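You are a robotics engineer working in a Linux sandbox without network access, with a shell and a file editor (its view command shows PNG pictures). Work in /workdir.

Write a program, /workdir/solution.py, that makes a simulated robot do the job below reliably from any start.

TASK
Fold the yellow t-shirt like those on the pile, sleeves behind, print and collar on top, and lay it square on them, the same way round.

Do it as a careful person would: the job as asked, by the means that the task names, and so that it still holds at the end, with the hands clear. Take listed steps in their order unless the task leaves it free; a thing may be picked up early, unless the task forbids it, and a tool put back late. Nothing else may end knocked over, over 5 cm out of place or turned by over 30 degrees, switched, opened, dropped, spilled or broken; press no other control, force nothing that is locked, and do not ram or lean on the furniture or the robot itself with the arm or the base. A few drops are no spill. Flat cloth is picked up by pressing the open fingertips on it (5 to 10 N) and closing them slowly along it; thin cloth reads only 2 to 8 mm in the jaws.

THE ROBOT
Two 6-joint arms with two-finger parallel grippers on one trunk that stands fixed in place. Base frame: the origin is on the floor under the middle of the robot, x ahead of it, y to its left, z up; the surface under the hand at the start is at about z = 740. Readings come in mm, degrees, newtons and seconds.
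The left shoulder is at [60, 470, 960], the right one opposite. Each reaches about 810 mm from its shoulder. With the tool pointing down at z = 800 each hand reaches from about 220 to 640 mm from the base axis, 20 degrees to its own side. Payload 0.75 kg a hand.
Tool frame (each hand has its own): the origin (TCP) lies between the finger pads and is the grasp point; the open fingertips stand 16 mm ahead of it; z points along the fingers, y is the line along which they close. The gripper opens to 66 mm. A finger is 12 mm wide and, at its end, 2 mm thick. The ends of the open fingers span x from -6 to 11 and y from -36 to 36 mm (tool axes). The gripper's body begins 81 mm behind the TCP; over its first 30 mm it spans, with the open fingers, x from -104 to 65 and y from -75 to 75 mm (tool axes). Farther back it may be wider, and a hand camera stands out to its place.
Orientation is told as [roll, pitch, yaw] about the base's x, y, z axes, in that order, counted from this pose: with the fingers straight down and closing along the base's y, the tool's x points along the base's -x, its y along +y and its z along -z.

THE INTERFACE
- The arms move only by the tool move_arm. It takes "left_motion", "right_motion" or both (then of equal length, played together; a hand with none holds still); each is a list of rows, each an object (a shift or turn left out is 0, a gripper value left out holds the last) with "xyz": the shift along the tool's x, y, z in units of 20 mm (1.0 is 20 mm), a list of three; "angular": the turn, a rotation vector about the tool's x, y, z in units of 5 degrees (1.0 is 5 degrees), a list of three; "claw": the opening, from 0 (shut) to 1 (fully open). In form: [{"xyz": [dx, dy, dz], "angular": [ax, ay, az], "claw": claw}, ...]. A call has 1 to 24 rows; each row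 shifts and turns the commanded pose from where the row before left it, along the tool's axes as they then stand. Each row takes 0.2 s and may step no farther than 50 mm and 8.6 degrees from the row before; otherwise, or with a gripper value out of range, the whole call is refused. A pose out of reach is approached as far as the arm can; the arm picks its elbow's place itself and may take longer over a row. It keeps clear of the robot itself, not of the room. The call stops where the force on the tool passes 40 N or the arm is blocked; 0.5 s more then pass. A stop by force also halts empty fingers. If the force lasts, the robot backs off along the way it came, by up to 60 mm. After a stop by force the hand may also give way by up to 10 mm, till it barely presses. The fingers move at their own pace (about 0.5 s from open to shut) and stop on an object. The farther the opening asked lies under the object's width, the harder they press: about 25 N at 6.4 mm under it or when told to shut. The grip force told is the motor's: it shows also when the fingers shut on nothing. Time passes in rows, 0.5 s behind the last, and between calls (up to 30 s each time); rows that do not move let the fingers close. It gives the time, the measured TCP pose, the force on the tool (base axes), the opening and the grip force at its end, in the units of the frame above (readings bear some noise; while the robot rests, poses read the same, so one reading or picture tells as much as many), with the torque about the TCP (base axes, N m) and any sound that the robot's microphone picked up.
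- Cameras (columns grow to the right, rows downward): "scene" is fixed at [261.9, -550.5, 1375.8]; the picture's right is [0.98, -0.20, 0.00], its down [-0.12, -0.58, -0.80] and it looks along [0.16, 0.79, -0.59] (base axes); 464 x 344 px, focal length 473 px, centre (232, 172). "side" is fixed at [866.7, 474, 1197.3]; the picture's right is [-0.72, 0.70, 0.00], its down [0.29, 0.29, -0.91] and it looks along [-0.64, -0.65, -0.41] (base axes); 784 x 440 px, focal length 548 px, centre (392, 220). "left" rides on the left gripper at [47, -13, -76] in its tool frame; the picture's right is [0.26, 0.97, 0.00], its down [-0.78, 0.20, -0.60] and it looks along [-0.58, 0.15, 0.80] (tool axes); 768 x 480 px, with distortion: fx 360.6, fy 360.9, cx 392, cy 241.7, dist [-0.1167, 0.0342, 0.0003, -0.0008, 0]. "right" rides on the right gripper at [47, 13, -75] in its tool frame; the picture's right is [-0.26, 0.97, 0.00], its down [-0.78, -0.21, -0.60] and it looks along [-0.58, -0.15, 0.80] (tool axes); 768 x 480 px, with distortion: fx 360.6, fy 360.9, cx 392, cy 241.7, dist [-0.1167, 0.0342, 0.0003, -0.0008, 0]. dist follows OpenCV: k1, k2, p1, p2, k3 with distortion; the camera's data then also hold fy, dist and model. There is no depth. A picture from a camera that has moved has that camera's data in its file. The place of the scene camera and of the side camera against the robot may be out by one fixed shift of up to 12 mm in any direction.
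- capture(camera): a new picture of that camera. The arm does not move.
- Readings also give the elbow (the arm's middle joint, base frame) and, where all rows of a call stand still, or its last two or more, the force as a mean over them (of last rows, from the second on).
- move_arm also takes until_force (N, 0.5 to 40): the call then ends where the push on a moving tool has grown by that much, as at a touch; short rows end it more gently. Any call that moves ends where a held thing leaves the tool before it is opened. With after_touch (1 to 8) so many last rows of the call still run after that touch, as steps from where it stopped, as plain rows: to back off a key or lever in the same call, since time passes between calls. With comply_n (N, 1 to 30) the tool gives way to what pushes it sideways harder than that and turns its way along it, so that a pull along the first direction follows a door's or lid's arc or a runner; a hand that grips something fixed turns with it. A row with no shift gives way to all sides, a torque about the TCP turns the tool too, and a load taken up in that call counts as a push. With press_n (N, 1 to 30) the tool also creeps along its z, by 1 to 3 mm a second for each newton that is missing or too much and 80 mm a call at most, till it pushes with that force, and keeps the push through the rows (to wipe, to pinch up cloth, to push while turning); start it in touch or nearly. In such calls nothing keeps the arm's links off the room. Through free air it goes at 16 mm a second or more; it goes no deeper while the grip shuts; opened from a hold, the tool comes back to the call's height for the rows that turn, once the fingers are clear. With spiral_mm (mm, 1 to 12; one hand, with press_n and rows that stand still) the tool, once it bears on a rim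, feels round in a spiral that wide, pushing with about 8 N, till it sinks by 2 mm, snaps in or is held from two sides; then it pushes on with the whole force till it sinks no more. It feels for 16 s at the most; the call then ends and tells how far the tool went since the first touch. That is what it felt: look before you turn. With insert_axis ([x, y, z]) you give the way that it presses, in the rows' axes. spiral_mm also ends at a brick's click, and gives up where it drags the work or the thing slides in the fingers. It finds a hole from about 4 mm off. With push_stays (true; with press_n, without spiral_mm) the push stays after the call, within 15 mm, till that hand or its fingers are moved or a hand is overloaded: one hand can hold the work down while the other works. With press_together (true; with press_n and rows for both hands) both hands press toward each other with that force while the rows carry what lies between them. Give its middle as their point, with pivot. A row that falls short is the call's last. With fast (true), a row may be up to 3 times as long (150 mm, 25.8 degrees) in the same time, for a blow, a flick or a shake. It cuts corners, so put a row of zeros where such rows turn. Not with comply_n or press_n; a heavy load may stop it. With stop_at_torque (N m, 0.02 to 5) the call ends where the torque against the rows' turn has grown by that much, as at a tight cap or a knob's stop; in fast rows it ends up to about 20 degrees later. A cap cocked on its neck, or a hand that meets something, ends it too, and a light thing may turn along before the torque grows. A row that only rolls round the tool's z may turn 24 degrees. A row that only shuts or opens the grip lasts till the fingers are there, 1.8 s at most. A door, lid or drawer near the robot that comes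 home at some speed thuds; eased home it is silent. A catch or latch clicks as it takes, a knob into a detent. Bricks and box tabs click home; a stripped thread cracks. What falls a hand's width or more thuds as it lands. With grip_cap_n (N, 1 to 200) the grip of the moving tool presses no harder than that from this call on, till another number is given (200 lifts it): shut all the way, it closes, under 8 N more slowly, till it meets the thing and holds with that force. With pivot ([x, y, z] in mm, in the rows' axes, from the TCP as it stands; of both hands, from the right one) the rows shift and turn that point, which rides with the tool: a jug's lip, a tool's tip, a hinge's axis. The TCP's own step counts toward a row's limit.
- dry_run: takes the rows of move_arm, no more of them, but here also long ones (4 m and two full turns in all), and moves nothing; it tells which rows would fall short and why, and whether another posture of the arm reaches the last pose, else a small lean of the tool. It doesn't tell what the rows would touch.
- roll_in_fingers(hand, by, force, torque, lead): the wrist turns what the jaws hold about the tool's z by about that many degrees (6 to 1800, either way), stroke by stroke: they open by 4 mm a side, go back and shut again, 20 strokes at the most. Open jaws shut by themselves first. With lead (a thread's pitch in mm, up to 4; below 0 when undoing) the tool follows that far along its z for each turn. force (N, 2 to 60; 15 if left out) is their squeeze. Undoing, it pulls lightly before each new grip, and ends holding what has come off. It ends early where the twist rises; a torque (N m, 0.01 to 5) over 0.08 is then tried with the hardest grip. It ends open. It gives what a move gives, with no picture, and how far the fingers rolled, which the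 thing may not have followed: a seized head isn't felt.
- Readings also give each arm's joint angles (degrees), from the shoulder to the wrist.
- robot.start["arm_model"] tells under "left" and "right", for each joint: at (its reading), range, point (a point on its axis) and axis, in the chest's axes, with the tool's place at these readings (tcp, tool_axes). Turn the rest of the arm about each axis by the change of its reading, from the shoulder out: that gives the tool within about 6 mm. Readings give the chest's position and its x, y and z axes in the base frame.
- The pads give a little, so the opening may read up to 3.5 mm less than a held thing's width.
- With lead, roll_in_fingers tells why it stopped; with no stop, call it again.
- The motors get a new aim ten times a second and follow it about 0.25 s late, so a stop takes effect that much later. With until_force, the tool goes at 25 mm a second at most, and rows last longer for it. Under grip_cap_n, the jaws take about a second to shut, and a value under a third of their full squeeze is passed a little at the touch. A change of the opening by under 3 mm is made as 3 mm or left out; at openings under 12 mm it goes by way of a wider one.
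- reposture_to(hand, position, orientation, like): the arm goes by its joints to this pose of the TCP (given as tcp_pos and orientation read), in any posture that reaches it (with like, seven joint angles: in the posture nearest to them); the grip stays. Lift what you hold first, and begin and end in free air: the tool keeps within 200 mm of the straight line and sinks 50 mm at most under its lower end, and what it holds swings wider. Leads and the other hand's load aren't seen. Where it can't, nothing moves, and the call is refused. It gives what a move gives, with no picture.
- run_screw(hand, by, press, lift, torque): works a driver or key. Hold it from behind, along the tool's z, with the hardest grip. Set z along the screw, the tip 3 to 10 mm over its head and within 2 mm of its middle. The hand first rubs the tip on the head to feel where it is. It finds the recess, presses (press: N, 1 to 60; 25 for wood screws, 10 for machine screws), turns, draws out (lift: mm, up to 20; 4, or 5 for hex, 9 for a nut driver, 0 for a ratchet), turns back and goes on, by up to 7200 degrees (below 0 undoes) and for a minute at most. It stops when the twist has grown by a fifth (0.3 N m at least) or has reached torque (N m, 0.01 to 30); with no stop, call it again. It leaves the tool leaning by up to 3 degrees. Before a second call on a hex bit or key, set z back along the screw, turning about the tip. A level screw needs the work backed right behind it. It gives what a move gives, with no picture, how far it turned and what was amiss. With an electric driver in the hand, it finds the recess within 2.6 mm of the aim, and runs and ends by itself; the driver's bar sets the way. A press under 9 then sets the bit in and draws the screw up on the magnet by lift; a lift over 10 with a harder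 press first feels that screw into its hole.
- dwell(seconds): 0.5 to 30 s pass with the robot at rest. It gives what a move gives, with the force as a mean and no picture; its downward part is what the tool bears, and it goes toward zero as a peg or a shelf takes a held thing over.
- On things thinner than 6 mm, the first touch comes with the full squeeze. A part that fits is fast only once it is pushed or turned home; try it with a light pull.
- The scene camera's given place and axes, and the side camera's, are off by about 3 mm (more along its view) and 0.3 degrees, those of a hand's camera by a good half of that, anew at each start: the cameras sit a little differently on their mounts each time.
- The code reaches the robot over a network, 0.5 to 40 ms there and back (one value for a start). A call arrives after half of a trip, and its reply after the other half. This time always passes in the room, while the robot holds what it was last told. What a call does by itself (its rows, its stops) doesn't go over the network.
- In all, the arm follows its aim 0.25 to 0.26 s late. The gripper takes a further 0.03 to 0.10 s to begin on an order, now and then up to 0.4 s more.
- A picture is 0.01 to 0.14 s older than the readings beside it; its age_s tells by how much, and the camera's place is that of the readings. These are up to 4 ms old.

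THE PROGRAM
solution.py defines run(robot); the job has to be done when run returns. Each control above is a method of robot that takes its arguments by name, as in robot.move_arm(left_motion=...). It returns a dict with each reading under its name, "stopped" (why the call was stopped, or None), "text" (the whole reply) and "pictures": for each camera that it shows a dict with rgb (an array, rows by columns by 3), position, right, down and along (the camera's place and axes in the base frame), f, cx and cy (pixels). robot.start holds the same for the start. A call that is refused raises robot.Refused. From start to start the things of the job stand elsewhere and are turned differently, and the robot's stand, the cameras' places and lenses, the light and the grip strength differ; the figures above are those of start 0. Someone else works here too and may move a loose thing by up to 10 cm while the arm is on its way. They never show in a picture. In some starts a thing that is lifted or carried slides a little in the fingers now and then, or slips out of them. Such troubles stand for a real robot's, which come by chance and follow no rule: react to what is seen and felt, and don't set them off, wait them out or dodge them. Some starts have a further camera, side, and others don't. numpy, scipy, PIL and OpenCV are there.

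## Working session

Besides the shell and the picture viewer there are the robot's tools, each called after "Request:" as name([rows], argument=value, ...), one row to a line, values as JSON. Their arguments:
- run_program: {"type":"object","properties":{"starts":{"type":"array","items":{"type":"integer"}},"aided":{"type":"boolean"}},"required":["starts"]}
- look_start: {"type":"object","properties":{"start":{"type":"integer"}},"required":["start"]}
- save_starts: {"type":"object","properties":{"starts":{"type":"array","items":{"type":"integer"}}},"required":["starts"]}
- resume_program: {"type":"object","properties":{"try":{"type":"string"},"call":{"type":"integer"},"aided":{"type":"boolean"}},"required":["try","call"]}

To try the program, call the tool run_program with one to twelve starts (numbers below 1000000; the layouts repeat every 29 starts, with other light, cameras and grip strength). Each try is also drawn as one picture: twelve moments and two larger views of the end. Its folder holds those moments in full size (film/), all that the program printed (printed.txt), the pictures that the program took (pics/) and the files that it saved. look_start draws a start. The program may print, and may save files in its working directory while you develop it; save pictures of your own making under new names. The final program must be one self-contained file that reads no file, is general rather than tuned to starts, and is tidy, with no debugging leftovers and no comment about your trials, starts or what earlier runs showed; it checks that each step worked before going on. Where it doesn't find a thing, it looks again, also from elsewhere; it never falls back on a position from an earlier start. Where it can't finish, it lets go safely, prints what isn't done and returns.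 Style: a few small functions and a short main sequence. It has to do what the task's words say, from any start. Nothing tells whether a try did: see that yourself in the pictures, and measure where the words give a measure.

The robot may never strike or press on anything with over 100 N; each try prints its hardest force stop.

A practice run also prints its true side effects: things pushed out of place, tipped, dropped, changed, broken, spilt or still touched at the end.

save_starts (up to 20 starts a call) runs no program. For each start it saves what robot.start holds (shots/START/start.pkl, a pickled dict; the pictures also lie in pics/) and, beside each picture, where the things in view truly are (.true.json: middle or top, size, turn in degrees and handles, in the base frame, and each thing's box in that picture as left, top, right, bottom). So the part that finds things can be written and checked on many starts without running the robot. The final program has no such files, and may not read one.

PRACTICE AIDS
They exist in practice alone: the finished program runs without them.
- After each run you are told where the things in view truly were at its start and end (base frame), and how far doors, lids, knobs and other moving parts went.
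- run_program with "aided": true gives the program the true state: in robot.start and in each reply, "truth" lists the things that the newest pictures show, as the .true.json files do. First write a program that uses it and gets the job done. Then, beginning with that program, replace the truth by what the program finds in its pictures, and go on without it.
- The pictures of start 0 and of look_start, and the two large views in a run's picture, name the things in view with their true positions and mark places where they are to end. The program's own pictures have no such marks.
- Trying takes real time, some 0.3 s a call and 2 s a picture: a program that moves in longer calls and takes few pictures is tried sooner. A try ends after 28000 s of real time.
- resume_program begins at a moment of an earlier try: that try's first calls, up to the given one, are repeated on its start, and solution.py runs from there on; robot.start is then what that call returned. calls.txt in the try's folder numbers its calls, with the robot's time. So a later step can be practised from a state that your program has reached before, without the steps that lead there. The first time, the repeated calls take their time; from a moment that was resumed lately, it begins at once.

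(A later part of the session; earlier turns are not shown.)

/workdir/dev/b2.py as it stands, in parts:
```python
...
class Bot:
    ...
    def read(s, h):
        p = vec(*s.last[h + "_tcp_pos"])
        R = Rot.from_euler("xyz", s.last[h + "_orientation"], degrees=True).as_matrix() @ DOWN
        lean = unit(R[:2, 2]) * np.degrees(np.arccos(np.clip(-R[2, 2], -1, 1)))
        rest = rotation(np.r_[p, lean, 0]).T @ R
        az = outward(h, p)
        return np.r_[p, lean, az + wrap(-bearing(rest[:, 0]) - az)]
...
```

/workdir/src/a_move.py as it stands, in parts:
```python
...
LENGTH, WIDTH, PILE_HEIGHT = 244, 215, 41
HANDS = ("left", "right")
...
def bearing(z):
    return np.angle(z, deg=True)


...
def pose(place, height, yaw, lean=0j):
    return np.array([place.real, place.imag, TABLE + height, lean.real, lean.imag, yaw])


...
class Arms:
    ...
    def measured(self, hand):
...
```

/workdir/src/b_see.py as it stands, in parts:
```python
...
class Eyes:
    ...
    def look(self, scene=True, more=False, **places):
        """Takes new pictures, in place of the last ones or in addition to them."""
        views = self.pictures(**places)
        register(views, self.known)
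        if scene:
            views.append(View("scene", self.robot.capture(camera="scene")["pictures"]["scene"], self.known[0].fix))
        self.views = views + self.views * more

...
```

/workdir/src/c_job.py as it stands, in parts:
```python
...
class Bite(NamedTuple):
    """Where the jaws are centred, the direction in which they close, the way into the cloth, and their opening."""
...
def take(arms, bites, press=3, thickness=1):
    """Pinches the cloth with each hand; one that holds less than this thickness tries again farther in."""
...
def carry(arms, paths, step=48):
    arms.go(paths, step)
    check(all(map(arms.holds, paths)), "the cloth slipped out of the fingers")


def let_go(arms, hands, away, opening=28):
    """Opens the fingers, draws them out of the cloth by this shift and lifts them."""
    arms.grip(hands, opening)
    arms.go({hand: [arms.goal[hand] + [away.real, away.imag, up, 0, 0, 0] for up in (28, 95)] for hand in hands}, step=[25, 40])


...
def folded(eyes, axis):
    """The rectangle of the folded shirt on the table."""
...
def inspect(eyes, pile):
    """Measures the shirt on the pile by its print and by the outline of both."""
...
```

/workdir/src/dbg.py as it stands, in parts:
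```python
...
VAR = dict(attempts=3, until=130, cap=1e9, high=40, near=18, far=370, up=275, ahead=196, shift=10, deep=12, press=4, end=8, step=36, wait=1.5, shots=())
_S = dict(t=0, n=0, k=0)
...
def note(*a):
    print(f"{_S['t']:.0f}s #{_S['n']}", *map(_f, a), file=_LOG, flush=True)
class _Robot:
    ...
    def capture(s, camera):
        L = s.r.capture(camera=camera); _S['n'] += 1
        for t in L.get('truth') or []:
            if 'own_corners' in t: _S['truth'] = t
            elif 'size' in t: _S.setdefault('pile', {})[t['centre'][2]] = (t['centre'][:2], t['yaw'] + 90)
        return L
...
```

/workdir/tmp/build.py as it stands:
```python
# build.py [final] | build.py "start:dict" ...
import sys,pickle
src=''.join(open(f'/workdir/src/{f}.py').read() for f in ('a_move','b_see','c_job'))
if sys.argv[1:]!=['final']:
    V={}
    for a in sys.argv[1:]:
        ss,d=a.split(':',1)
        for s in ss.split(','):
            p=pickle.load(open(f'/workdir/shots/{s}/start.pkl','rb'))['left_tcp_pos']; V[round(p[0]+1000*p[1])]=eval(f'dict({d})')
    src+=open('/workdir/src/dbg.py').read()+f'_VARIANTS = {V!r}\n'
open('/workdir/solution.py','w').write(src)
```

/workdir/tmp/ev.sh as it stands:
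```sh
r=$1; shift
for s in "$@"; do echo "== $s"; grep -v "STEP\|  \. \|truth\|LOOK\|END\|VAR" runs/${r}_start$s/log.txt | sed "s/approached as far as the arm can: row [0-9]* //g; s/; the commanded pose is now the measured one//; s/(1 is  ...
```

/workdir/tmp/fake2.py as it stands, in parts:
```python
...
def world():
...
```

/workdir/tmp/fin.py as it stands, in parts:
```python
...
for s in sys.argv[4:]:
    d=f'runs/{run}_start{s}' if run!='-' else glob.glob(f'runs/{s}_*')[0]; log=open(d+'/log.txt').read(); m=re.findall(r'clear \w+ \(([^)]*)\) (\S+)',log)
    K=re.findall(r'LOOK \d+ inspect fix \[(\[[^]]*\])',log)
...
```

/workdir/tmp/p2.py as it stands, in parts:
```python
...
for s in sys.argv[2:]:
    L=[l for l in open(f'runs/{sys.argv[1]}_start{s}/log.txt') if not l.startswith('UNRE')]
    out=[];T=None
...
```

```bash
cd /workdir; W=135 sh tmp/ev.sh 048 0 5 6 7 8 9 10 11 12 18 22 28 | grep -v "clock\|clear True"; sed -i "s/m=re.findall(r'clear /m=re.findall(r'clear /" tmp/fin.py; python3 tmp/fin.py 048 5 1.1 5 6 8 9 10 11 18 22 28
```

```text
== 0
22s #15 SETBACK spread the cloth slipped out of the fingers
52s #36 SETBACK spread the shirt is not in sight
88s #58 SETBACK spread the shirt is not in sight
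== 5
27s #18 tail 32.0
46s #29 diagonal True False -134.0 117072.0
66s #41 flat True (411+356j) -81.8 -91.2 86.9 8.2 (441+239j)
87s #53 flat False (404+413j) -96.5 -92.1 101.2 5.7 (501+146j)
102s #64 strip (393+157j) 83.7 (476.7 190.7 9.3) -94.2 81.3
123s #76 bundle (386+54j) 87.0 (243.2 204.6 8.3)
136s #84 bundle (395+111j) -179.5 (230.7 205.2 9.1)
139s #86 home (457-326j) 8.9 place (429-177j) 12.0
151s #94 bundle (394+110j) -179.6 (231.2 207.7 8.3)
174s #106 SETBACK inspect the print does not show on the pile
== 6
26s #18 tail 58.0
45s #29 diagonal True False -129.2 131864.0
65s #41 flat True (418+323j) -94.6 -92.0 100.7 6.7 (478+74j)
86s #53 flat False (397+412j) -89.6 -89.6 101.6 4.0 (488+174j)
101s #64 strip (403+156j) 86.6 (475.8 200.4 6.8) -99.2 101.7
122s #76 bundle (378+74j) 80.0 (264.2 211.9 12.4)
134s #84 bundle (389+112j) 176.6 (255.4 215.4 11.7)
137s #86 home (535-400j) 14.4 place (436-172j) 14.4
150s #94 bundle (389+112j) 177.3 (255.3 215.9 10.4)
172s #106 on pile (-39+12j) 5.6 -141.4 115.5 -127.1 126.6
185s #112 on pile (-50+25j) -7.4 -159.2 105.2 -124.5 133.6
== 7
26s #18 tail 8.0
46s #29 diagonal True False -138.5 107256.0
65s #41 flat True (411+345j) -86.0 -94.3 80.7 18.6 (451+172j)
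87s #53 flat False (404+413j) -96.9 -90.8 101.7 6.0 (501+139j)
103s #64 strip (395+156j) 83.0 (481.0 189.8 5.9) -89.5 84.4
124s #76 bundle (391+40j) 84.9 (231.2 209.2 9.1)
137s #84 bundle (387+105j) 178.3 (235.0 207.8 2.7)
140s #86 home (429-416j) -14.6 place (427-176j) 9.4
147s #88 !! stopped in row 19 (right hand): the force on the tool passed its limit at 40 N (the readings are from after the stop) []
147s #88 SETBACK slide_pile stopped in row 19 (right hand): the force on the tool passed its limit at 40 N (the readings are from after
== 8
27s #18 tail 18.0
47s #29 diagonal True False -130.3 119496.0
66s #41 flat True (407+348j) -85.3 -92.0 83.3 4.8 (448+219j)
87s #53 flat False (399+409j) -96.3 -91.8 92.6 6.2 (492+148j)
102s #64 strip (397+157j) 85.8 (477.3 184.7 6.7) -87.7 84.9
122s #76 bundle (379+55j) 80.5 (257.4 192.6 8.3)
135s #84 bundle (383+92j) 178.7 (251.8 198.2 4.3)
137s #86 home (409-292j) 1.0 place (428-181j) 9.9
149s #94 bundle (383+92j) 178.7 (252.1 198.8 3.5)
170s #106 on pile (-29+5j) 11.2 -144.8 113.6 -117.3 114.0
182s #112 on pile (-17+6j) -7.9 -136.2 134.8 -143.9 114.5
== 9
27s #18 tail 8.0
46s #29 diagonal True False -137.3 123424.0
66s #41 flat True (418+348j) -83.9 -90.7 94.2 7.0 (457+185j)
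87s #53 flat False (404+411j) -97.2 -91.6 98.5 6.6 (480+142j)
103s #64 strip (401+164j) 82.9 (471.5 197.0 11.0) -88.4 98.9
110s #68 !! stopped in row 1 (right hand): the force on the tool passed its limit at 40 N (the readings are from after the stop) []
110s #68 SETBACK fold_hem stopped in row 1 (right hand): the force on the tool passed its limit at 40 N (the readings are from after th
141s #89 tail 96.0
160s #100 diagonal True False -109.1 82220.0
189s #115 tail 42.0
209s #126 diagonal False True 145.8 115252.0
233s #141 tail 56.0
253s #152 diagonal True False -142.9 110368.0
277s #164 flat True (410+313j) -95.4 -99.1 87.3 4.7 (436+180j)
299s #176 flat False (393+410j) -95.4 -90.3 95.6 7.9 (492+133j)
315s #187 strip (391+162j) 85.4 (466.9 192.3 9.2) -84.4 90.1
341s #203 bundle (377+77j) 82.8 (254.8 210.3 4.7)
354s #211 bundle (385+117j) 178.8 (247.1 212.7 8.9)
356s #213 home (514-437j) -22.0 place (463-154j) 12.5
368s #221 bundle (385+117j) 179.0 (246.9 213.2 8.2)
390s #233 on pile (-39-7j) -22.3 -143.8 112.3 -132.7 122.5
404s #239 on pile (-44-4j) -12.9 -149.6 113.4 -135.9 114.0
== 10
26s #18 tail 42.0
44s #24 SETBACK spread the cloth slipped out of the fingers
78s #46 tail 170.0
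78s #46 SETBACK spread the shirt's lowest corner is not on the table
113s #68 tail 50.0
140s #83 diagonal True False -130.5 102780.0
163s #95 flat True (414+351j) -85.9 -90.5 97.3 4.1 (462+182j)
188s #107 flat False (403+412j) -96.3 -90.5 104.5 5.1 (499+122j)
203s #118 strip (389+159j) 79.3 (470.0 197.2 6.0) -93.5 89.4
224s #130 bundle (371+89j) 73.9 (272.7 213.8 10.1)
238s #138 bundle (396+102j) 166.8 (269.0 215.3 16.0)
240s #140 home (404-289j) -10.2 place (421-170j) 6.6
251s #148 bundle (395+101j) 166.7 (269.3 216.4 16.0)
280s #168 on pile (-61+16j) 4.7 -149.0 115.3 -116.0 122.9
293s #174 on pile (-60+30j) -8.1 -155.2 128.3 -109.3 135.9
== 11
26s #18 tail 30.0
48s #29 diagonal True False -131.9 118464.0
63s #34 SETBACK lay_out the cloth slipped out of the fingers
68s #35 !! stopped in row 19 (left hand): the held thing left the tool []
101s #56 tail 110.0
120s #67 diagonal True False -123.3 90092.0
148s #83 flat True (411+352j) -85.1 -89.9 89.5 4.3 (459+225j)
169s #95 flat False (411+395j) -84.8 -88.4 104.0 5.1 (451+157j)
183s #106 strip (425+161j) 88.4 (455.5 206.6 4.2) -84.1 104.7
204s #118 bundle (410+68j) 88.9 (251.1 210.7 20.1)
217s #126 bundle (393+109j) 178.2 (238.1 215.0 22.1)
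220s #128 home (479-420j) -16.4 place (443-167j) 14.3
230s #133 clear False (463-193j) 11.5 (234.3 245.6 2.0)
232s #135 clear False (462-194j) 11.5 (233.1 245.0 1.6)
234s #137 clear False (462-194j) 11.5 (233.1 245.0 1.6)
237s #139 clear False (464-193j) 11.3 (235.9 246.0 2.2)
239s #142 bundle (392+109j) 179.4 (239.3 216.3 19.1)
261s #154 on pile (-19-15j) -33.3 -125.3 118.5 -129.1 134.5
274s #160 on pile (-58-32j) -38.4 -164.0 109.2 -146.8 120.1
== 12
26s #18 tail 48.0
45s #29 diagonal True False -133.8 107044.0
65s #41 flat True (415+340j) -87.1 -93.3 90.4 11.9 (463+190j)
90s #53 flat False (401+409j) -93.3 -92.9 89.2 10.9 (487+154j)
105s #64 strip (402+160j) 83.7 (472.6 186.3 9.5) -84.7 89.7
116s #69 !! stopped in row 4 (left hand): the held thing left the tool []
116s #69 SETBACK fold_hem stopped in row 4 (left hand): the held thing left the tool
121s #70 !! None ['right hand out of reach, (row 23: the arm would meet the other arm; short by 25.0 mm and 3.0 degrees)']
122s #71 !! None ['right hand out of reach, (row 1: the arm would meet the other arm; short by 37.0 mm and 3.0 degrees)']
122s #72 !! None ['right hand out of reach, (row 1: the arm would meet the other arm; short by 38.0 mm and 3.0 degrees)']
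== 18
28s #18 tail 24.0
47s #29 diagonal True False -133.6 121728.0
66s #41 flat True (413+345j) -83.0 -90.8 91.6 5.5 (454+210j)
87s #53 flat False (401+407j) -96.1 -92.4 97.0 2.9 (498+153j)
102s #64 strip (399+150j) 84.9 (482.7 196.0 6.2) -90.5 91.1
123s #76 bundle (376+41j) 85.6 (243.1 210.7 16.7)
136s #84 bundle (385+100j) -179.2 (240.7 215.4 13.3)
138s #86 home (467-456j) -29.5 place (438-170j) 10.9
150s #94 bundle (384+100j) -179.1 (242.5 216.4 11.1)
173s #106 on pile (-10+6j) 1.7 -145.2 121.5 -132.0 117.5
187s #112 on pile (-70+7j) -22.1 -203.5 79.9 -134.8 125.2
== 22
27s #18 tail 16.0
47s #29 diagonal True False -133.6 120080.0
71s #41 flat True (411+335j) -86.7 -90.9 88.1 9.1 (450+199j)
92s #53 flat False (406+400j) -89.6 -90.4 106.0 4.5 (470+149j)
107s #64 strip (406+163j) 82.3 (462.8 202.6 7.7) -88.7 96.3
129s #76 bundle (377+80j) 77.6 (260.3 209.5 6.2)
142s #84 bundle (383+102j) 176.4 (250.9 213.8 2.0)
152s #92 bundle (391+112j) 170.6 (253.8 213.1 2.5)
154s #94 home (418-481j) 29.1 place (414-145j) 2.2
169s #103 bundle (391+111j) 170.6 (252.3 214.4 2.0)
195s #115 on pile (-23-12j) -14.3 -142.0 116.1 -115.2 128.1
209s #122 on pile (-13-5j) -14.2 -131.8 120.1 -105.1 128.6
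== 28
26s #18 tail 42.0
45s #29 diagonal True False -131.9 119808.0
65s #41 flat True (405+335j) -86.5 -89.0 94.3 10.3 (468+145j)
86s #53 flat False (388+393j) -84.7 -91.2 91.1 6.9 (471+156j)
102s #64 strip (394+153j) 86.3 (461.0 187.6 9.3) -90.9 98.5
124s #76 bundle (384+58j) 87.3 (251.6 216.1 11.3)
136s #84 bundle (380+91j) -177.7 (249.2 217.8 10.8)
139s #86 home (545-400j) 24.4 place (425-184j) 9.6
153s #94 bundle (379+92j) -177.7 (249.3 218.0 9.8)
175s #106 on pile (-23+19j) -4.6 -150.1 115.5 -148.0 129.6
188s #112 on pile (-20+24j) -8.5 -153.9 113.4 -145.9 130.2
```

View /workdir/tmp/a.png

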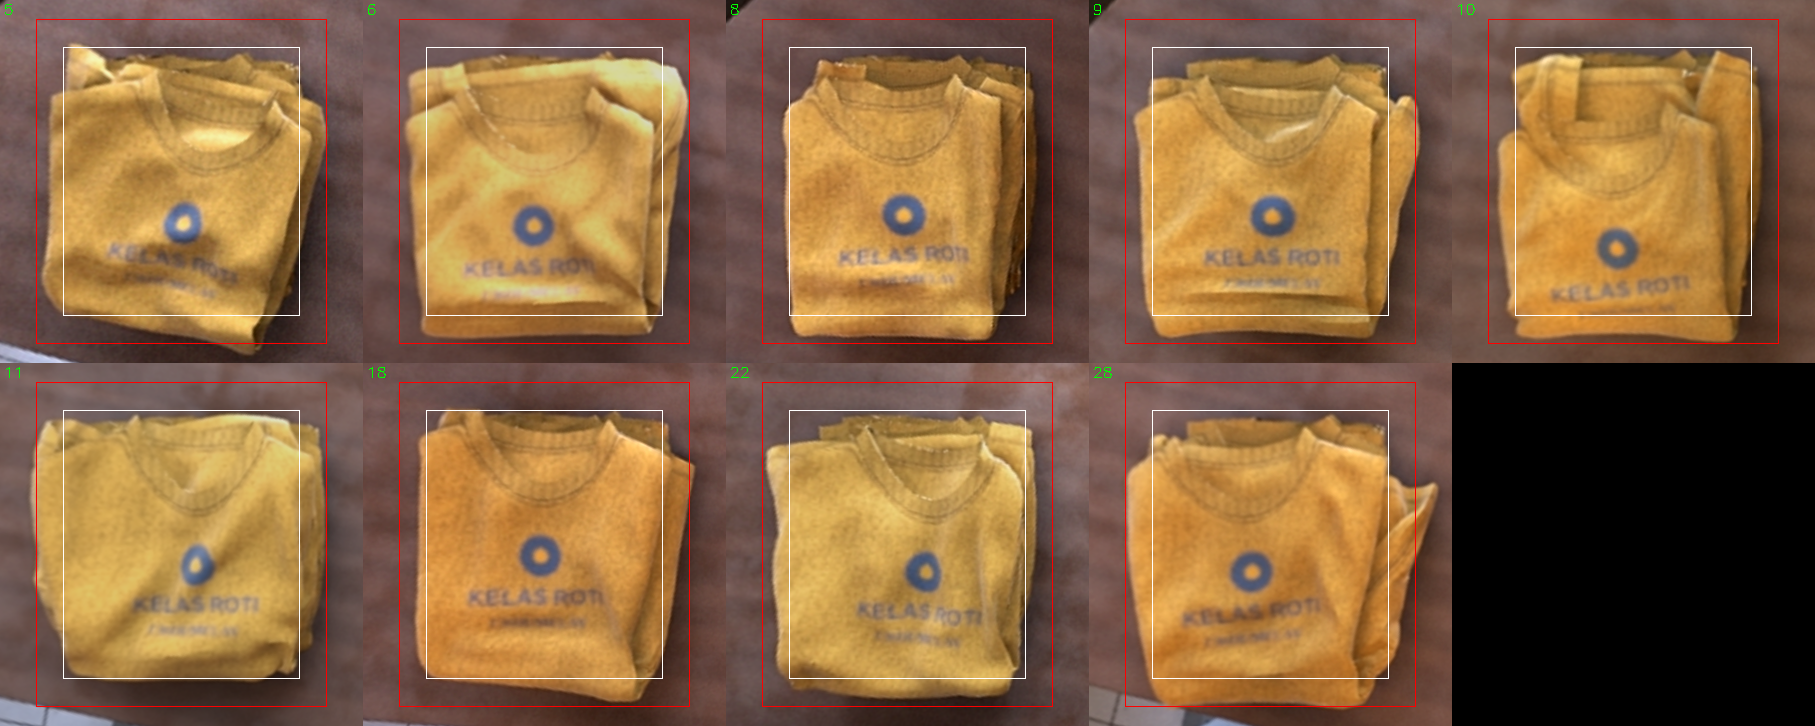

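```bash
cd /workdir; cat > tmp/sl.py <<'E'
# sl.py RUN starts: pile slides
import sys,re
for s in sys.argv[2:]:
    L=open(f'runs/{sys.argv[1]}_start{s}/log.txt').read().split('\n'); print('==',s); on=0; last=None
    for l in L:
        if ' home ' in l: print(l); on=1
        if 'STEP slide_pile' in l: k=0
        if on and 'truth' in l:
            m=re.findall(r'\(\[([-\d.]+), ([-\d.]+)\], ([-\d.]+)\)',l); t=' '.join(f'({float(a):.0f},{float(b):.0f},{float(c):.0f})' for a,b,c in m)
            if t and t!=last: print('   slabs',t); last=t
        if 'STEP slide_pile' in l: sl=3
        elif on and '  . right' in l and globals().get('sl',0):
            sl-=1
            if sl==1: print('  ',l[l.index('['):])
E
python3 tmp/sl.py 048 5 6 7 8 9 10 11 18 22 28 | cut -c1-150; grep -m1 -A1 "LOOK.*inspect" runs/048_start6/log.txt | cut -c1-700; python3 tmp/sh.py 048 5 0.9 $(for s in 5 6 7 8 9 10 11 18 22 28; do echo -n "$s:turn_shirt "; done) 2>&1 | tail -1; cat tmp/sh.py
```

```text
== 5
139s #86 home (457-326j) 8.9 place (429-177j) 12.0
   [ 455. -287.  763.   -5.   24.  102.] err [-4. -2. -5.] F [-0. -2. -1.] w 65.7
== 6
137s #86 home (535-400j) 14.4 place (436-172j) 14.4
   [ 481. -277.  763.   -6.   24.  104.] err [ 1. -4. -5.] F [ 7.  1. -3.] w 65.8
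   [ 505. -291.  763.    6.  -24.  -76.] err [-3. 14. -1.] F [6. 6. 2.] w 66.0
== 7
140s #86 home (429-416j) -14.6 place (427-176j) 9.4
   [ 468. -359.  770.    0.   25.   92.] err [-0. -0.  0.] F [ 1. -0. -0.] w 49.7
== 8
137s #86 home (409-292j) 1.0 place (428-181j) 9.9
   [ 430. -295.  763.   -4.   25.  100.] err [ 6. -8.  7.] F [-5. -8. 12.] w 65.5
   [ 451. -178.  763.    0.  -25.  -89.] err [-4.  8. -4.] F [ 7. 10. -2.] w 66.0
== 9
356s #213 home (514-437j) -22.0 place (463-154j) 12.5
   [ 532. -254.  763.   -5.   24.  103.] err [  5. -10.   2.] F [-8. -6.  7.] w 66.0
   [ 563. -335.  763.   -9.  -23. -112.] err [-3.  7. -4.] F [ 7.  4. -2.] w 65.5
== 10
240s #140 home (404-289j) -10.2 place (421-170j) 6.6
   [ 441. -281.  763.   -3.   25.   97.] err [ 6. -8.  8.] F [-7. -8. 12.] w 66.0
   [ 460. -184.  763.   -4.  -25. -100.] err [ 2.  5. -0.] F [8. 9. 1.] w 66.0
== 11
220s #128 home (479-420j) -16.4 place (443-167j) 14.3
   [ 503. -268.  763.   -6.   24.  104.] err [ 12. -13.  13.] F [-6. -7. 12.] w 65.9
   [ 515. -314.  763.   -7.  -24. -106.] err [-4. 17. -3.] F [ 8.  7. -2.] w 65.7
== 18
138s #86 home (467-456j) -29.5 place (438-170j) 10.9
   [ 507. -271.  763.   -5.   25.  101.] err [ 12. -15.  10.] F [-5. -8. 10.] w 65.9
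   [ 515. -354.  763.  -12.  -22. -119.] err [-2. 11. -4.] F [10.  6. -2.] w 65.9
== 22
154s #94 home (418-481j) 29.1 place (414-145j) 2.2
   [ 378. -259.  763.   -1.   25.   92.] err [  7. -42.   5.] F [-2. -4.  3.] w 66.0
   [ 380. -373.  763.   12.  -22.  -61.] err [ 1. 24. -2.] F [ 2.  5. -2.] w 66.0
== 28
139s #86 home (545-400j) 24.4 place (425-184j) 9.6
   [ 458. -292.  763.   -4.   25.  100.] err [  8. -11.  -1.] F [ 7. -3. -2.] w 65.7
   [ 485. -304.  763.   10.  -23.  -66.] err [ 2.  5. -6.] F [ 6.  5. -4.] w 65.7
172s #106 LOOK 14 inspect fix [[-1.43, -0.88, -1.88, -0.51, 0.95, 0.36], [-0.08, -0.06, 0.07, -1.58, -1.19, -3.94]]
172s #106   truth {'centre': [436.0, -171.0, 791.0], 'corners': [[311.0, -106.0, 794.0], [363.0, -299.0, 796.0], [602.0, -251.0, 767.0], [531.0, -27.0, 788.0]], 'top_z': 815.0, 'own_corners': [[547.0, -54.0, 793.0], [599.0, -255.0, 759.0], [447.0, -126.0, 794.0], [468.0, -205.0, 786.0]], 'lies_open': 0.32, 'neck': [536.0, -141.0, 787.0]} []
# sh.py RUN cols scale  start[:i,j,k|:pattern] ...   -> tmp/a.png
import sys,glob,cv2,numpy as np,os
sys.path.insert(0,'/workdir/tmp'); from geo import grid
run,cols,sc=sys.argv[1],int(sys.argv[2]),float(sys.argv[3]); L=[]
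X=eval(os.environ.get('X','(160,820)')); Y=eval(os.environ.get('Y','(-330,560)'))
for a in sys.argv[4:]:
    s,*sel=a.split(':'); F=sorted(glob.glob(f'runs/{run}_start{s}/top*.png'))
    if sel:
        F=[f for k in sel[0].split(',') for f in ([g for g in F if os.path.basename(g).startswith(f'top{int(k):02d}')] if k.isdigit() else F[int(k):][:1] if k[0]=='-' else [g for g in F if k in g])]
    for f in F:
        im=cv2.imread(f)[(X[0]-120)//2:(X[1]-120)//2,(Y[0]+780)//2:(Y[1]+780)//2][::-1,::-1]
        im=cv2.resize(im,None,fx=sc,fy=sc,interpolation=cv2.INTER_AREA if sc<1 else cv2.INTER_CUBIC)
        cv2.putText(im,s+':'+os.path.basename(f)[3:-4][:14],(3,12),0,.42,(0,255,0)); L.append(im)
cv2.imwrite('tmp/a.png',grid(L,cols))
```

```bash
cd /workdir; for s in 22 11 18 7; do echo == $s; awk '/STEP turn_shirt/{on=1} on' runs/048_start$s/log.txt | grep "truth\|right\|clear\|!!" | grep -v "1270\.\|fix" | sed "s/{'centre.*} //" | cut -c1-170 | awk '/lay/{exit} 1' | head -12; done; X='(200,580)' Y='(-130,290)' python3 tmp/sh.py 048 5 1.7 $(for s in 5 6 7 8 9 10 11 18 22 28; do f=$(ls runs/048_start$s/top*turn_shirt.png | head -1); k=$(basename $f | cut -c4-5); echo -n "$s:$k "; done)
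```

```text
== 22
129s #76   truth []
142s #84   truth []
152s #92   truth []
154s #94   truth []
154s #94 clear True (418-481j) 29.1 (230.2 207.4 1.5)
157s #95   . right 5 [ 456. -632.  863.  -12.   22.  119.] err [6. 4. 2.] F [ 1. -0.  1.] w 66.0
162s #96   . right 24 [ 378. -259.  763.   -1.   25.   92.] err [  7. -42.   5.] F [-2. -4.  3.] w 66.0
163s #97   . right 2 [ 378. -259.  763.   -1.   25.   92.] err [ 7. -7.  5.] F [-5. -8. 10.] w 66.0
165s #98   . right 4 [ 379. -284.  883.   -1.   25.   92.] err [-4.  1. -6.] F [ 0. -1. -3.] w 66.0
166s #100   truth []
166s #100 clear True (410-154j) 4.9 (234.9 218.0 2.4)
169s #103   truth []
== 11
204s #118   truth []
217s #126   truth []
220s #128   truth []
220s #128 clear True (479-420j) -16.4 (236.3 208.8 1.6)
222s #129   . right 5 [ 468. -575.  863.    7.   24.   74.] err [1. 5. 2.] F [ 1. -1.  1.] w 66.0
227s #130   . right 21 [ 503. -268.  763.   -6.   24.  104.] err [ 12. -13.  13.] F [-6. -7. 12.] w 65.9
229s #131   . right 4 [ 510. -292.  883.   -6.   24.  104.] err [-7.  4. -8.] F [-0. -0. -3.] w 66.0
230s #133   truth []
230s #133 clear False (463-193j) 11.5 (234.3 245.6 2.0)
232s #135   truth []
232s #135 clear False (462-194j) 11.5 (233.1 245.0 1.6)
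234s #137   truth []
== 18
123s #76   truth []
136s #84   truth []
138s #86   truth []
138s #86 clear True (467-456j) -29.5 (239.1 211.5 1.2)
141s #87   . right 5 [ 435. -611.  863.   12.   22.   61.] err [3. 3. 5.] F [0. 0. 2.] w 65.9
145s #88   . right 21 [ 507. -271.  763.   -5.   25.  101.] err [ 12. -15.  10.] F [-5. -8. 10.] w 65.9
147s #89   . right 4 [ 512. -296.  883.   -5.   25.  101.] err [ -5.   3. -10.] F [-0.  1. -4.] w 65.9
148s #91   truth []
148s #91 clear True (463-185j) 4.6 (236.9 221.2 1.9)
150s #94   truth []
154s #95   . right 9 [495.  15. 849.  -0.  27.  91.] err [-1.  3. -4.] F [-11. -10.   0.] w 51.8
155s #96   . right 2 [495.  15. 787.  -0.  27.  91.] err [1. 5. 6.] F [2. 2. 2.] w 51.8
== 7
124s #76   truth []
137s #84   truth []
140s #86   truth []
140s #86 clear True (429-416j) -14.6 (236.7 211.8 1.5)
142s #87   . right 5 [ 410. -567.  863.    6.   24.   75.] err [-1.  4.  4.] F [0. 0. 2.] w 66.1
147s #88 !! stopped in row 19 (right hand): the force on the tool passed its limit at 40 N (the readings are from after the stop); the commanded pose is now the measured 
147s #88 SETBACK slide_pile stopped in row 19 (right hand): the force on the tool passed its limit at 40 N (the readings are from after the stop); the commanded pose is n
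147s #88 SETBACK stack stopped in row 19 (right hand): the force on the tool passed its limit at 40 N (the readings are from after the stop); the commanded pose is now th
148s #89   . right 1 [ 468. -359.  770.    0.   25.   92.] err [-0. -0.  0.] F [ 1. -0. -0.] w 49.7
149s #90   . right 4 [ 468. -359.  865.    0.   25.   92.] err [-5. -1. -8.] F [-1.  1. -4.] w 49.7
```

View /workdir/tmp/a.png

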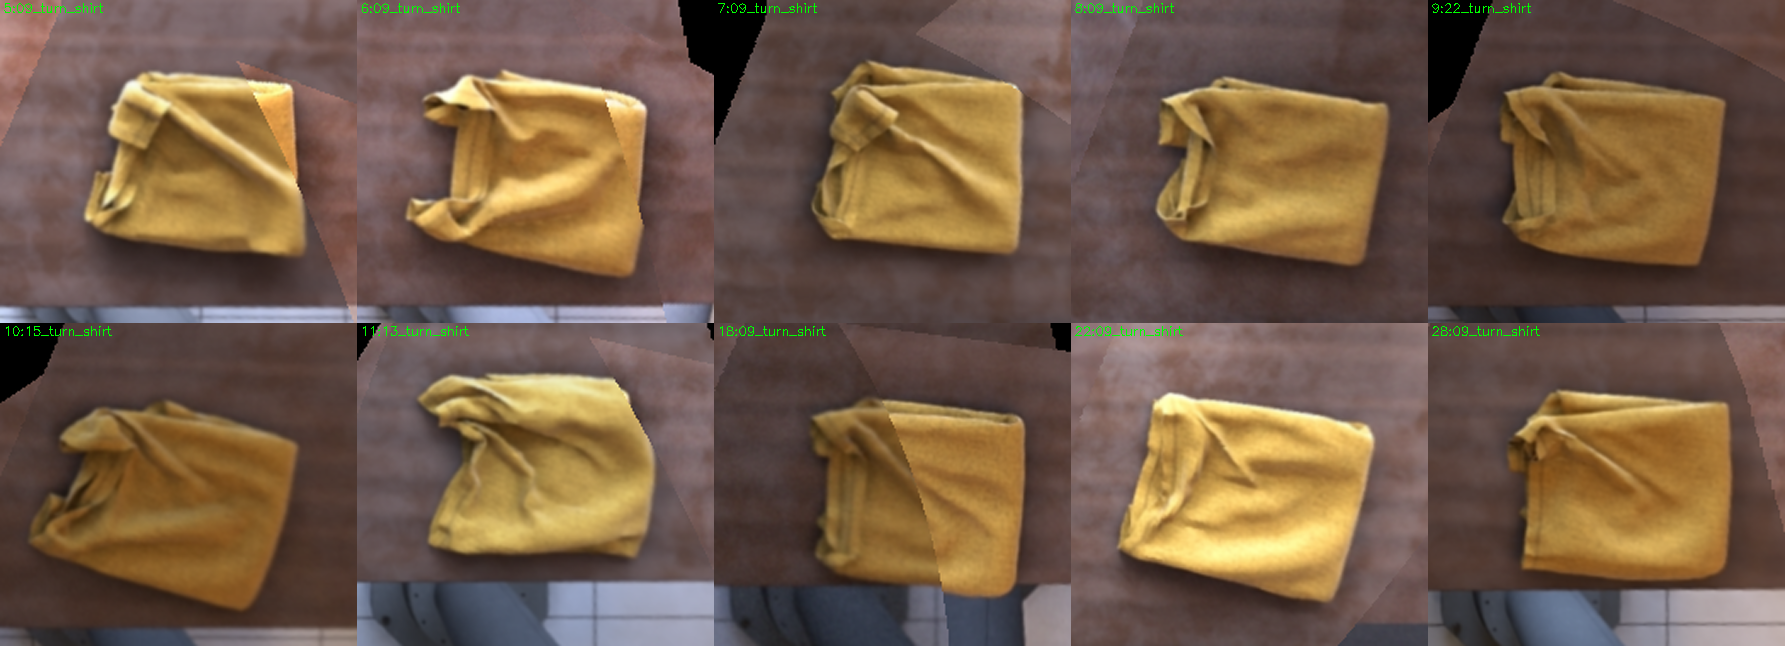

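```bash
cd /workdir; python3 tmp/sl.py 047 1 2 3 4 13 17 25 | cut -c1-150 | grep -v ==; ls runs/048_start7/film runs/048_start7/pics | tail -32; tail -22 runs/048_start7/calls.txt | cut -c1-200; cat runs/048_start7/printed.txt | tail
```

```text
112s #65 home (494-270j) 29.7 place (452-166j) 14.0
   [ 461. -280.  771.   -6.   24.  104.] err [-0. -1. -4.] F [ 7.  1. -3.] w 66.0
   [ 426. -179.  771.   12.  -22.  -60.] err [-6. 13. -0.] F [ 4. 10.  1.] w 66.0
115s #65 home (461-500j) -9.5 place (427-182j) 9.7
   [ 465. -290.  771.   -4.   25.  100.] err [ 5. -8.  5.] F [-4. -6.  7.] w 65.8
   [ 481. -389.  771.   -4.  -25. -100.] err [-3.  8. -6.] F [ 6.  3. -3.] w 66.1
114s #65 home (426-430j) 20.6 place (424-182j) 10.7
   [ 411. -299.  771.   -5.   25.  101.] err [  7. -11.   4.] F [-2. -7. 10.] w 65.8
   [ 402. -319.  771.    9.  -23.  -69.] err [ 0. 15.  2.] F [3. 7. 4.] w 65.8
119s #69 home (435-355j) -9.9 place (433-179j) 11.2
   [ 471. -286.  771.   -5.   25.  101.] err [ 5. -2.  9.] F [-6. -6. 12.] w 66.1
   [ 474. -247.  771.   -4.  -25. -100.] err [-3.  5. -8.] F [ 8.  8. -5.] w 65.8
123s #77 home (409-283j) -10.2 place (419-171j) 5.4
   [ 443. -282.  771.   -2.   25.   95.] err [ 6. -5.  7.] F [-5. -5.  8.] w 65.8
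   [ 441. -174.  771.   -4.  -25. -100.] err [-5. 13.  2.] F [ 5. 10.  4.] w 66.1
126s #76 home (429-511j) -7.7 place (433-175j) 12.5
   [ 459. -285.  771.   -5.   24.  102.] err [  2. -38.   5.] F [-6. -3.  5.] w 65.7
   [ 462. -402.  771.   -3.  -25.  -98.] err [-0. 54.  2.] F [4. 8. 5.] w 66.0
119s #69 home (389-225j) -8.9 place (409-147j) -2.5
   [ 398. -260.  771.    1.   25.   88.] err [ 6. -6.  7.] F [-4. -8. 12.] w 65.8
   [ 438. -118.  771.   -4.  -25.  -99.] err [-7. 17.  4.] F [ 8. 14.  4.] w 66.0
035_scene.json
035_scene.png
047_left.json
047_left.png
048_right.json
048_right.png
049_scene.json
049_scene.png
062_left.json
062_left.png
063_right.json
063_right.png
064_scene.json
064_scene.png
075_left.json
075_left.png
076_right.json
076_right.png
077_scene.json
077_scene.png
088_right.json
088_right.png
091_left.json
091_left.png
092_scene.json
092_scene.png
100_left.json
100_left.png
101_scene.json
101_scene.png
103_right.json
103_right.png
73 122.1 s capture
74 124.2 s move_arm
75 124.2 s capture
76 125.3 s capture
77 127.3 s move_arm
78 128.3 s move_arm
79 129.4 s move_arm
80 133.6 s move_arm
81 134.5 s move_arm
82 137.1 s move_arm
83 137.1 s capture
84 138.2 s capture
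85 139.5 s move_arm
86 139.5 s capture
87 142.5 s move_arm
88 146.9 s move_arm
89 147.8 s move_arm
90 149.1 s move_arm
91 151.0 s move_arm
92 151.9 s move_arm
93 153.5 s move_arm
94 154.7 s move_arm
Setback: stopped in row 19 (right hand): the force on the tool passed its limit at 40 N (the readings are from after the stop); the commanded pose is now the measured one
```

View /workdir/runs/048_start7/film.png

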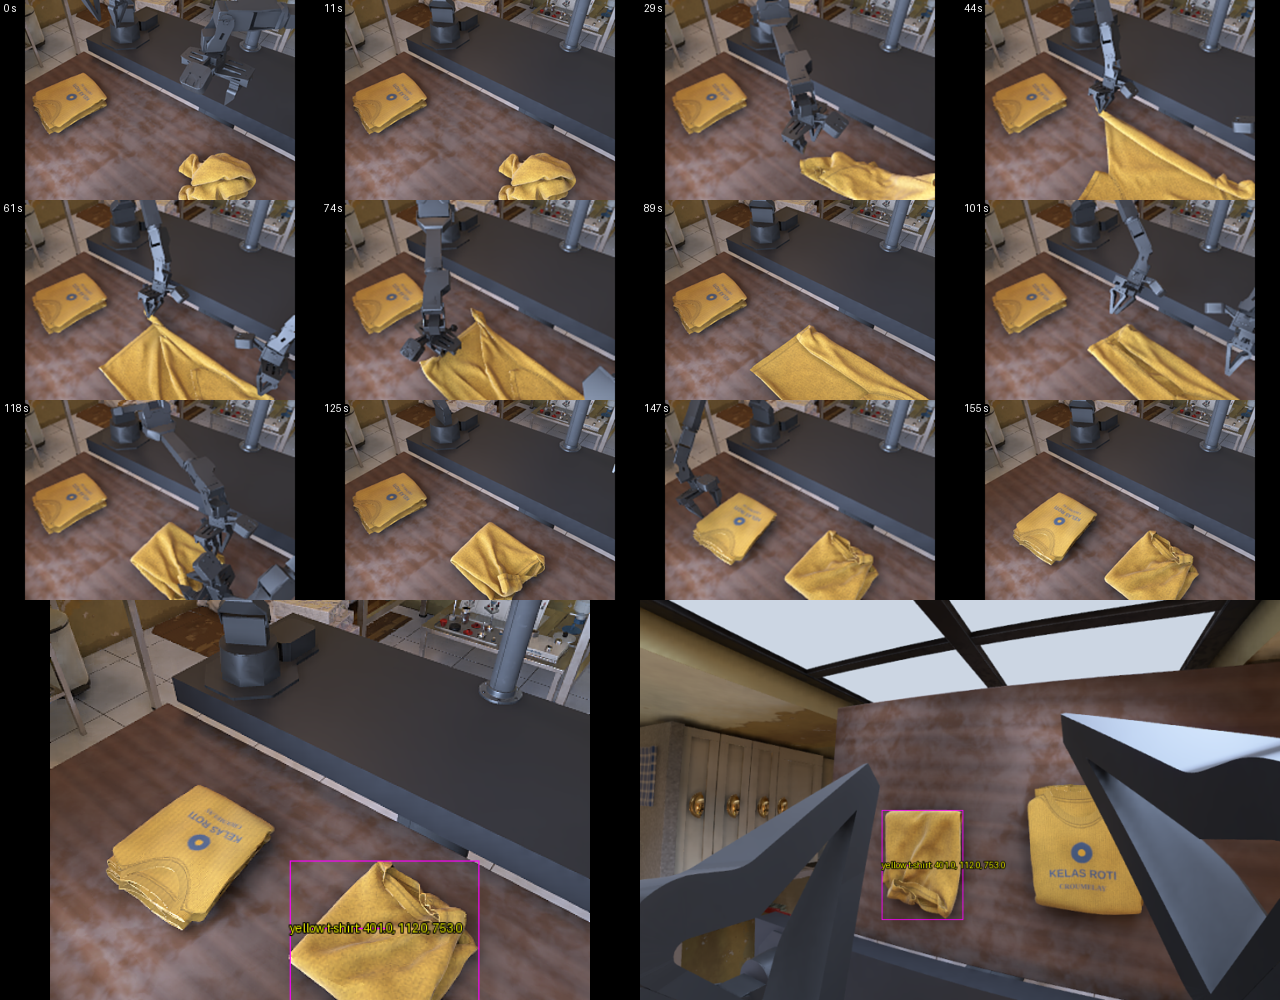

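```bash
cd /workdir; sed -i 's/R=165;/R=int(os.environ.get("R",165));/' tmp/fin.py; R=210 K=1 python3 tmp/fin.py 048 4 1.0 6 8 9 10 11 18 22 28
```

```text
(no output)
```

View /workdir/tmp/a.png

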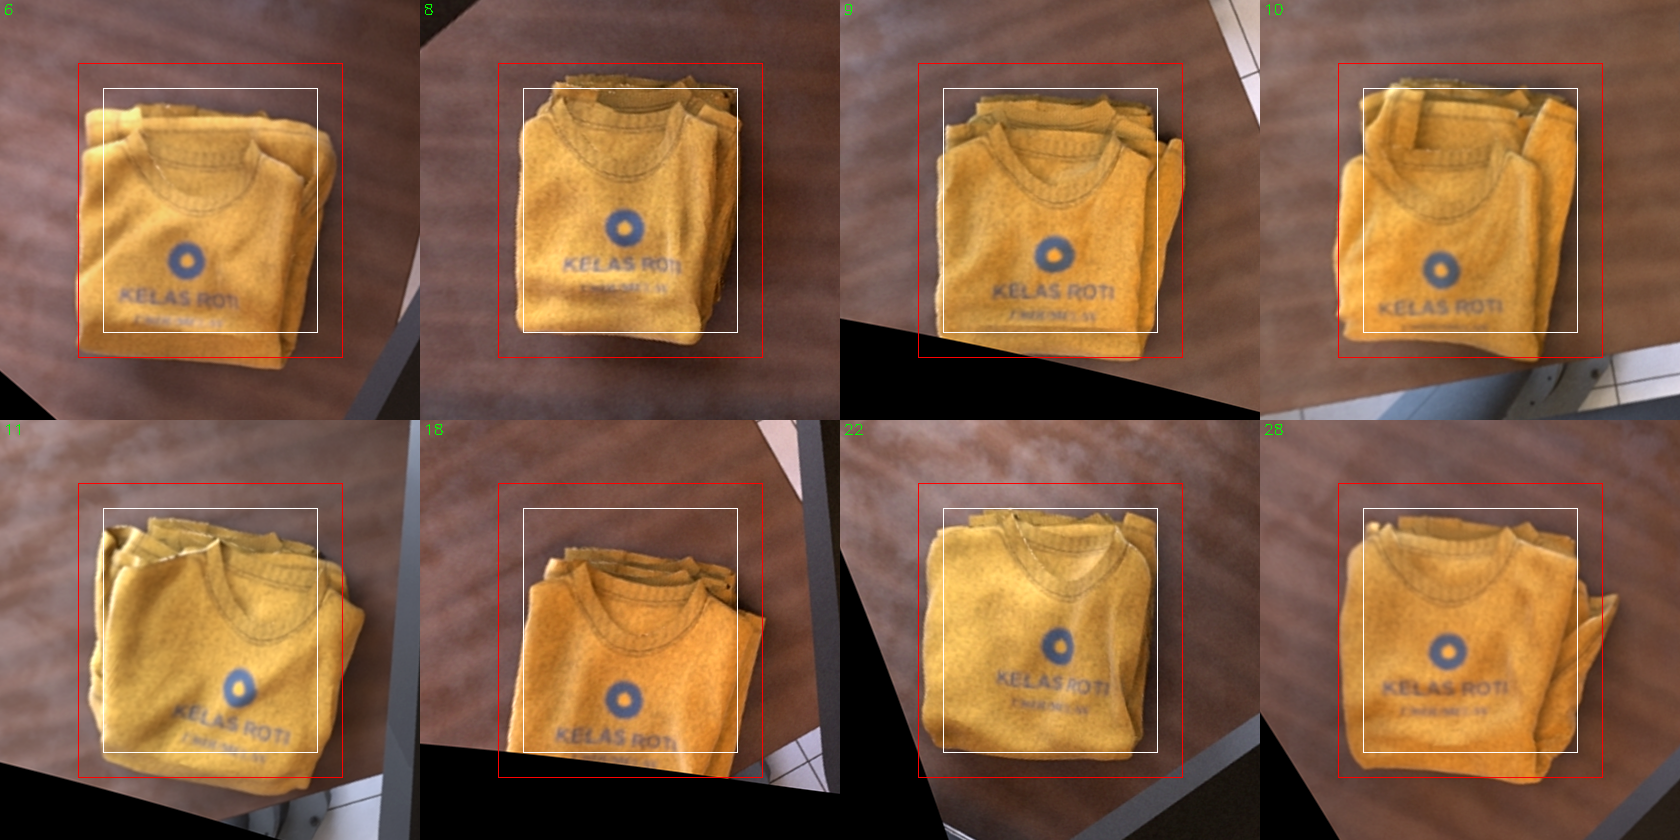

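```bash
cd /workdir; cat > tmp/hc.py <<'E'
# hc.py RUN starts: true corners before the lift (bundle frame) and on the pile (pile frame)
import sys,re,glob,numpy as np
for s in sys.argv[2:]:
    d=f'runs/{sys.argv[1]}_start{s}' if sys.argv[1]!='-' else glob.glob(f'runs/{s}_*')[0]
    L=open(d+'/log.txt').read().split('\n'); t=b=p=None; w=[]
    def loc(t,c,h): 
        return ' '.join('(%4.0f %4.0f %2.0f)'%(z.real,z.imag,q[2]-740) for q in t['own_corners']+[t['neck']] for z in [(complex(*q[:2])-c)/np.exp(1j*np.radians(h))])
    for i,l in enumerate(L):
        if 'truth {' in l: t=eval(l[l.index('{'):l.index('}')+1])
        m=re.search(r'bundle \(([^)]*)\) (\S+) \((\S+) (\S+)',l)
        if m: b=complex(m[1]),float(m[2]),m[3],m[4]
        m=re.search(r'clear \w+ \(([^)]*)\) (\S+)',l)
        if m: p=complex(m[1]),float(m[2])
        if 'STEP lay_on_pile' in l and t: print(s.rjust(3),'down',loc(t,*b[:2]),b[2:]); w=[]
        if '  . ' in l: w.append(l.split()[-1])
        if 'LOOK' in l and 'inspect' in l and w and b:
            t=eval(L[i+1][L[i+1].index('{'):L[i+1].index('}')+1]) if '{' in L[i+1] else None
            if t: print('    pile',loc(t,*p),'top',t['top_z']-740,'open',t['lies_open'],'grips',[x for x in w if float(x)<15][-4:-2]); 
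            b=None
E
python3 tmp/hc.py 047 1 2 3 4 13 17 25; python3 tmp/hc.py 048 5 6 8 9 10 11 18 22 28
```

```text
  1 down (  73  -95 28) (  45   -4 12) (  67  -42 10) (   9  -14 14) ( 130    0  2) ('257.3', '230.0')
    pile (  37  115 30) (  29   13 49) (  99  -26 44) (  23   51 52) ( 139    8 38) top 87.0 open 0.33 grips ['6.2', '4.0']
  2 down ( 105  -72 13) (  73   52 13) (  46  -54  7) ( -10   -6 19) ( 122   -5  2) ('253.9', '225.4')
    pile (  80   81 46) (  40  -92 42) (  75   28 45) (  23   29 54) ( 131    5 27) top 77.0 open 0.33 grips ['3.9', '4.2']
  3 down ( 111  -51  8) (  96    6 10) (  57  -44  6) (  11   17 16) ( 116   -2  2) ('238.2', '224.9')
    pile (  84   95 60) (  51  -80 45) (  41   -1 53) (  34   -8 47) ( 102  -53 43) top 81.0 open 0.3 grips ['3.6', '5.3']
  4 down (  33  -72 66) (  56    3 41) (  44  -61  5) (  22    9 14) ( 105  -17  2) ('230.0', '215.0')
    pile ( 116  119 51) (  97  -86 35) (  84   -5 48) (  42  -11 46) ( 117   -4 46) top 78.0 open 0.29 grips ['5.6', '3.9']
 13 down (  47  -54 35) (  87   39 28) (  42  -66  5) (   0   15 19) ( 107   -9  2) ('235.4', '220.1')
    pile (  92  120 46) (  42  -90 45) (  61   18 47) (  26  -24 56) ( 107  -16 43) top 80.0 open 0.3 grips ['5.2', '4.9']
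 17 down ( 100  -58 12) (  88   25 19) (  59  -52  9) (  28    4 10) ( 121    0  3) ('236.6', '218.9')
    pile (  62   77 47) (  63  -61 51) (  60   26 53) (  19   -3 51) ( 121  -19 43) top 78.0 open 0.31 grips ['8.1', '4.0']
 25 down ( 101  -58  6) (  36   14 10) (  53  -63  7) (  15   15 15) ( 124  -14  2) ('260.2', '221.7')
    pile (  83   99 47) (  47  -60 53) (  83   33 46) (  52   -3 46) ( 132   16 25) top 77.0 open 0.32 grips ['6.8', '6.0']
  5 down (  75  -31 36) ( 107   16 10) (  -2  -80 11) ( -16   37 13) (  84   -8  2) ('231.2', '207.7')
    pile ( 127   96 36) (  87  -84 54) (  36   31 53) (  28   -7 46) (  75  -22 48) top 77.0 open 0.3 grips ['3.0', '3.6']
  6 down ( 139  -58  2) ( 127   62 10) ( -38  -63 10) ( -35   42 13) (  66   -9  2) ('255.3', '215.9')
    pile ( 102   92 53) ( 103 -116 19) ( -13   47 54) ( -12  -35 46) (  70   10 47) top 75.0 open 0.32 grips ['3.7', '5.9']
  8 down ( 125  -57  2) (  94   17  5) (  -2  -85  6) ( -24   45 11) (  79  -12  2) ('252.1', '198.8')
    pile ( 113   82 54) (  91  -83 48) (  22   72 63) ( -18  -25 51) (  85   17 55) top 77.0 open 0.26 grips ['5.8', '4.2']
  9 down ( 125  -58  2) (  90   31 15) (   5  -91 10) ( -16   20 17) (  87  -15  2) ('246.9', '213.2')
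    pile (  94   88 58) (  75 -109 20) (  38   52 49) ( -10  -15 46) (  77    5 52) top 77.0 open 0.29 grips ['5.4', '4.6']
 10 down ( 152  -67  8) ( 121   26 11) ( -33  -76  5) ( -54   32 15) (  54  -16  2) ('269.3', '216.4')
    pile ( 115   69 52) ( 118  -78 54) ( -21   74 66) ( -40   -7 47) (  55   25 48) top 75.0 open 0.3 grips ['7.0', '5.2']
 11 down ( 146  -78  1) ( 119   39  2) (  -3  -68  6) ( -15   27 16) (  94  -13  2) ('239.3', '216.3')
    pile ( 107   98 43) ( 114  -68 30) (  58  -25 57) (  60   32 50) ( 100   -8 49) top 98.0 open 0.32 grips ['2.8', '2.8']
 18 down ( 130  -56  0) (  91   16  5) (  17  -84 13) (  -5   35 16) (  97  -20  2) ('242.5', '216.4')
    pile ( 121   77 60) (  87  -91 39) (  48   42 60) (  -0  -39 46) ( 102    8 47) top 77.0 open 0.29 grips ['5.1', '4.5']
 22 down ( 126  -60  2) ( 127   47  7) ( -11  -73  5) ( -26   28 15) (  80   -5  2) ('252.3', '214.4')
    pile (  80  140  2) ( 106  -84 50) (  10   42 53) (  18    1 46) (  85  -14 50) top 82.0 open 0.3 grips ['3.0', '5.1']
 28 down ( 118  -27  1) (  69   39 12) (  -7  -92 13) ( -11   47 16) (  88  -23  1) ('249.3', '218.0')
    pile (  98  111 50) (  54 -142  7) (  55   40 49) (  21  -17 46) (  90   30 49) top 74.0 open 0.31 grips ['6.1', '3.8']
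```

```bash
cd /workdir; cat > src/exp.py <<'E'
def shot(tag='', cams=('scene',)):
    for c in cams:
        if c in robot.start['pictures'] or c in HANDS: robot.capture(c)
    t = _S.pop('truth', None)
    if t:
        g = (arms.measured('left') + arms.measured('right'))[:3] / 2
        note('SHOT', tag, g.round(), *[(np.array(q) - [g[0], g[1], 740]).round() for q in t['own_corners'] + [t['neck']]])
def watch():
    pile = eyes.pile.frame
    eyes.look(left=400 + 140j); frame, length, width, _ = folded(eyes, -1)
    half, fold, sides = width / 2 - 25, VAR["deep"] - length / 2, {"left": -1, "right": 1}
    poses = take(arms, {hand: Bite(frame.world(complex(fold, side * half)), frame.axis, frame.axis, 40 + VAR["deep"], 20)
                        for hand, side in sides.items()}, press=VAR['press'], thickness=2.4)
    turn = bearing(-pile.axis / frame.axis)
    way = [(frame.world(fold - ahead), height, 0, 0) for ahead, height in ((10, 60), (20, 150), (15, 200), (15, 290), (15, 290))]
    way += [(pile.world(ahead), PILE_HEIGHT + height, 1, lean)
            for ahead, height, lean in ((150, 262, 15), (135, 228, 15), (85, 215, 20), (10, 162, 20), (-70, 70, 20), (-105, 32, 20))]
    shot('bite')
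    for place, height, k, lean in way:
        paths = {}
        for hand, side in sides.items():
            outs = 1j * side * frame.axis, -1j * side * pile.axis
            paths[hand] = pose(place + half * outs[k], height, poses[hand][5] + k * turn, lean * pile.axis - 20 * outs[k])
        carry(arms, paths); shot(height, ('side', 'scene'))
    let_go(arms, HANDS, -30 * pile.axis, 36); shot('end')
    inspect(eyes, pile)
E
echo "watch() # 048_start18" > tmp/queue.txt; python3 tmp/build.py; ls runs/048_start18/pics | head -5;  ls runs/048_start8/pics | head -5; ls shots/{5,6,8,9,10,18,22,28}/pics/*side.png; sed -n '90,97p' runs/048_start18/calls.txt
```

```text
000_left.json
000_left.png
000_right.json
000_right.png
000_scene.json
000_left.json
000_left.png
000_right.json
000_right.png
000_scene.json
shots/10/pics/000_side.png
shots/18/pics/000_side.png
shots/22/pics/000_side.png
shots/28/pics/000_side.png
shots/5/pics/000_side.png
shots/6/pics/000_side.png
shots/8/pics/000_side.png
shots/9/pics/000_side.png
90 148.2 s move_arm
91 148.2 s capture
92 150.5 s move_arm
93 150.6 s capture
94 151.7 s capture
95 154.5 s move_arm
96 155.4 s move_arm
97 156.6 s move_arm
```

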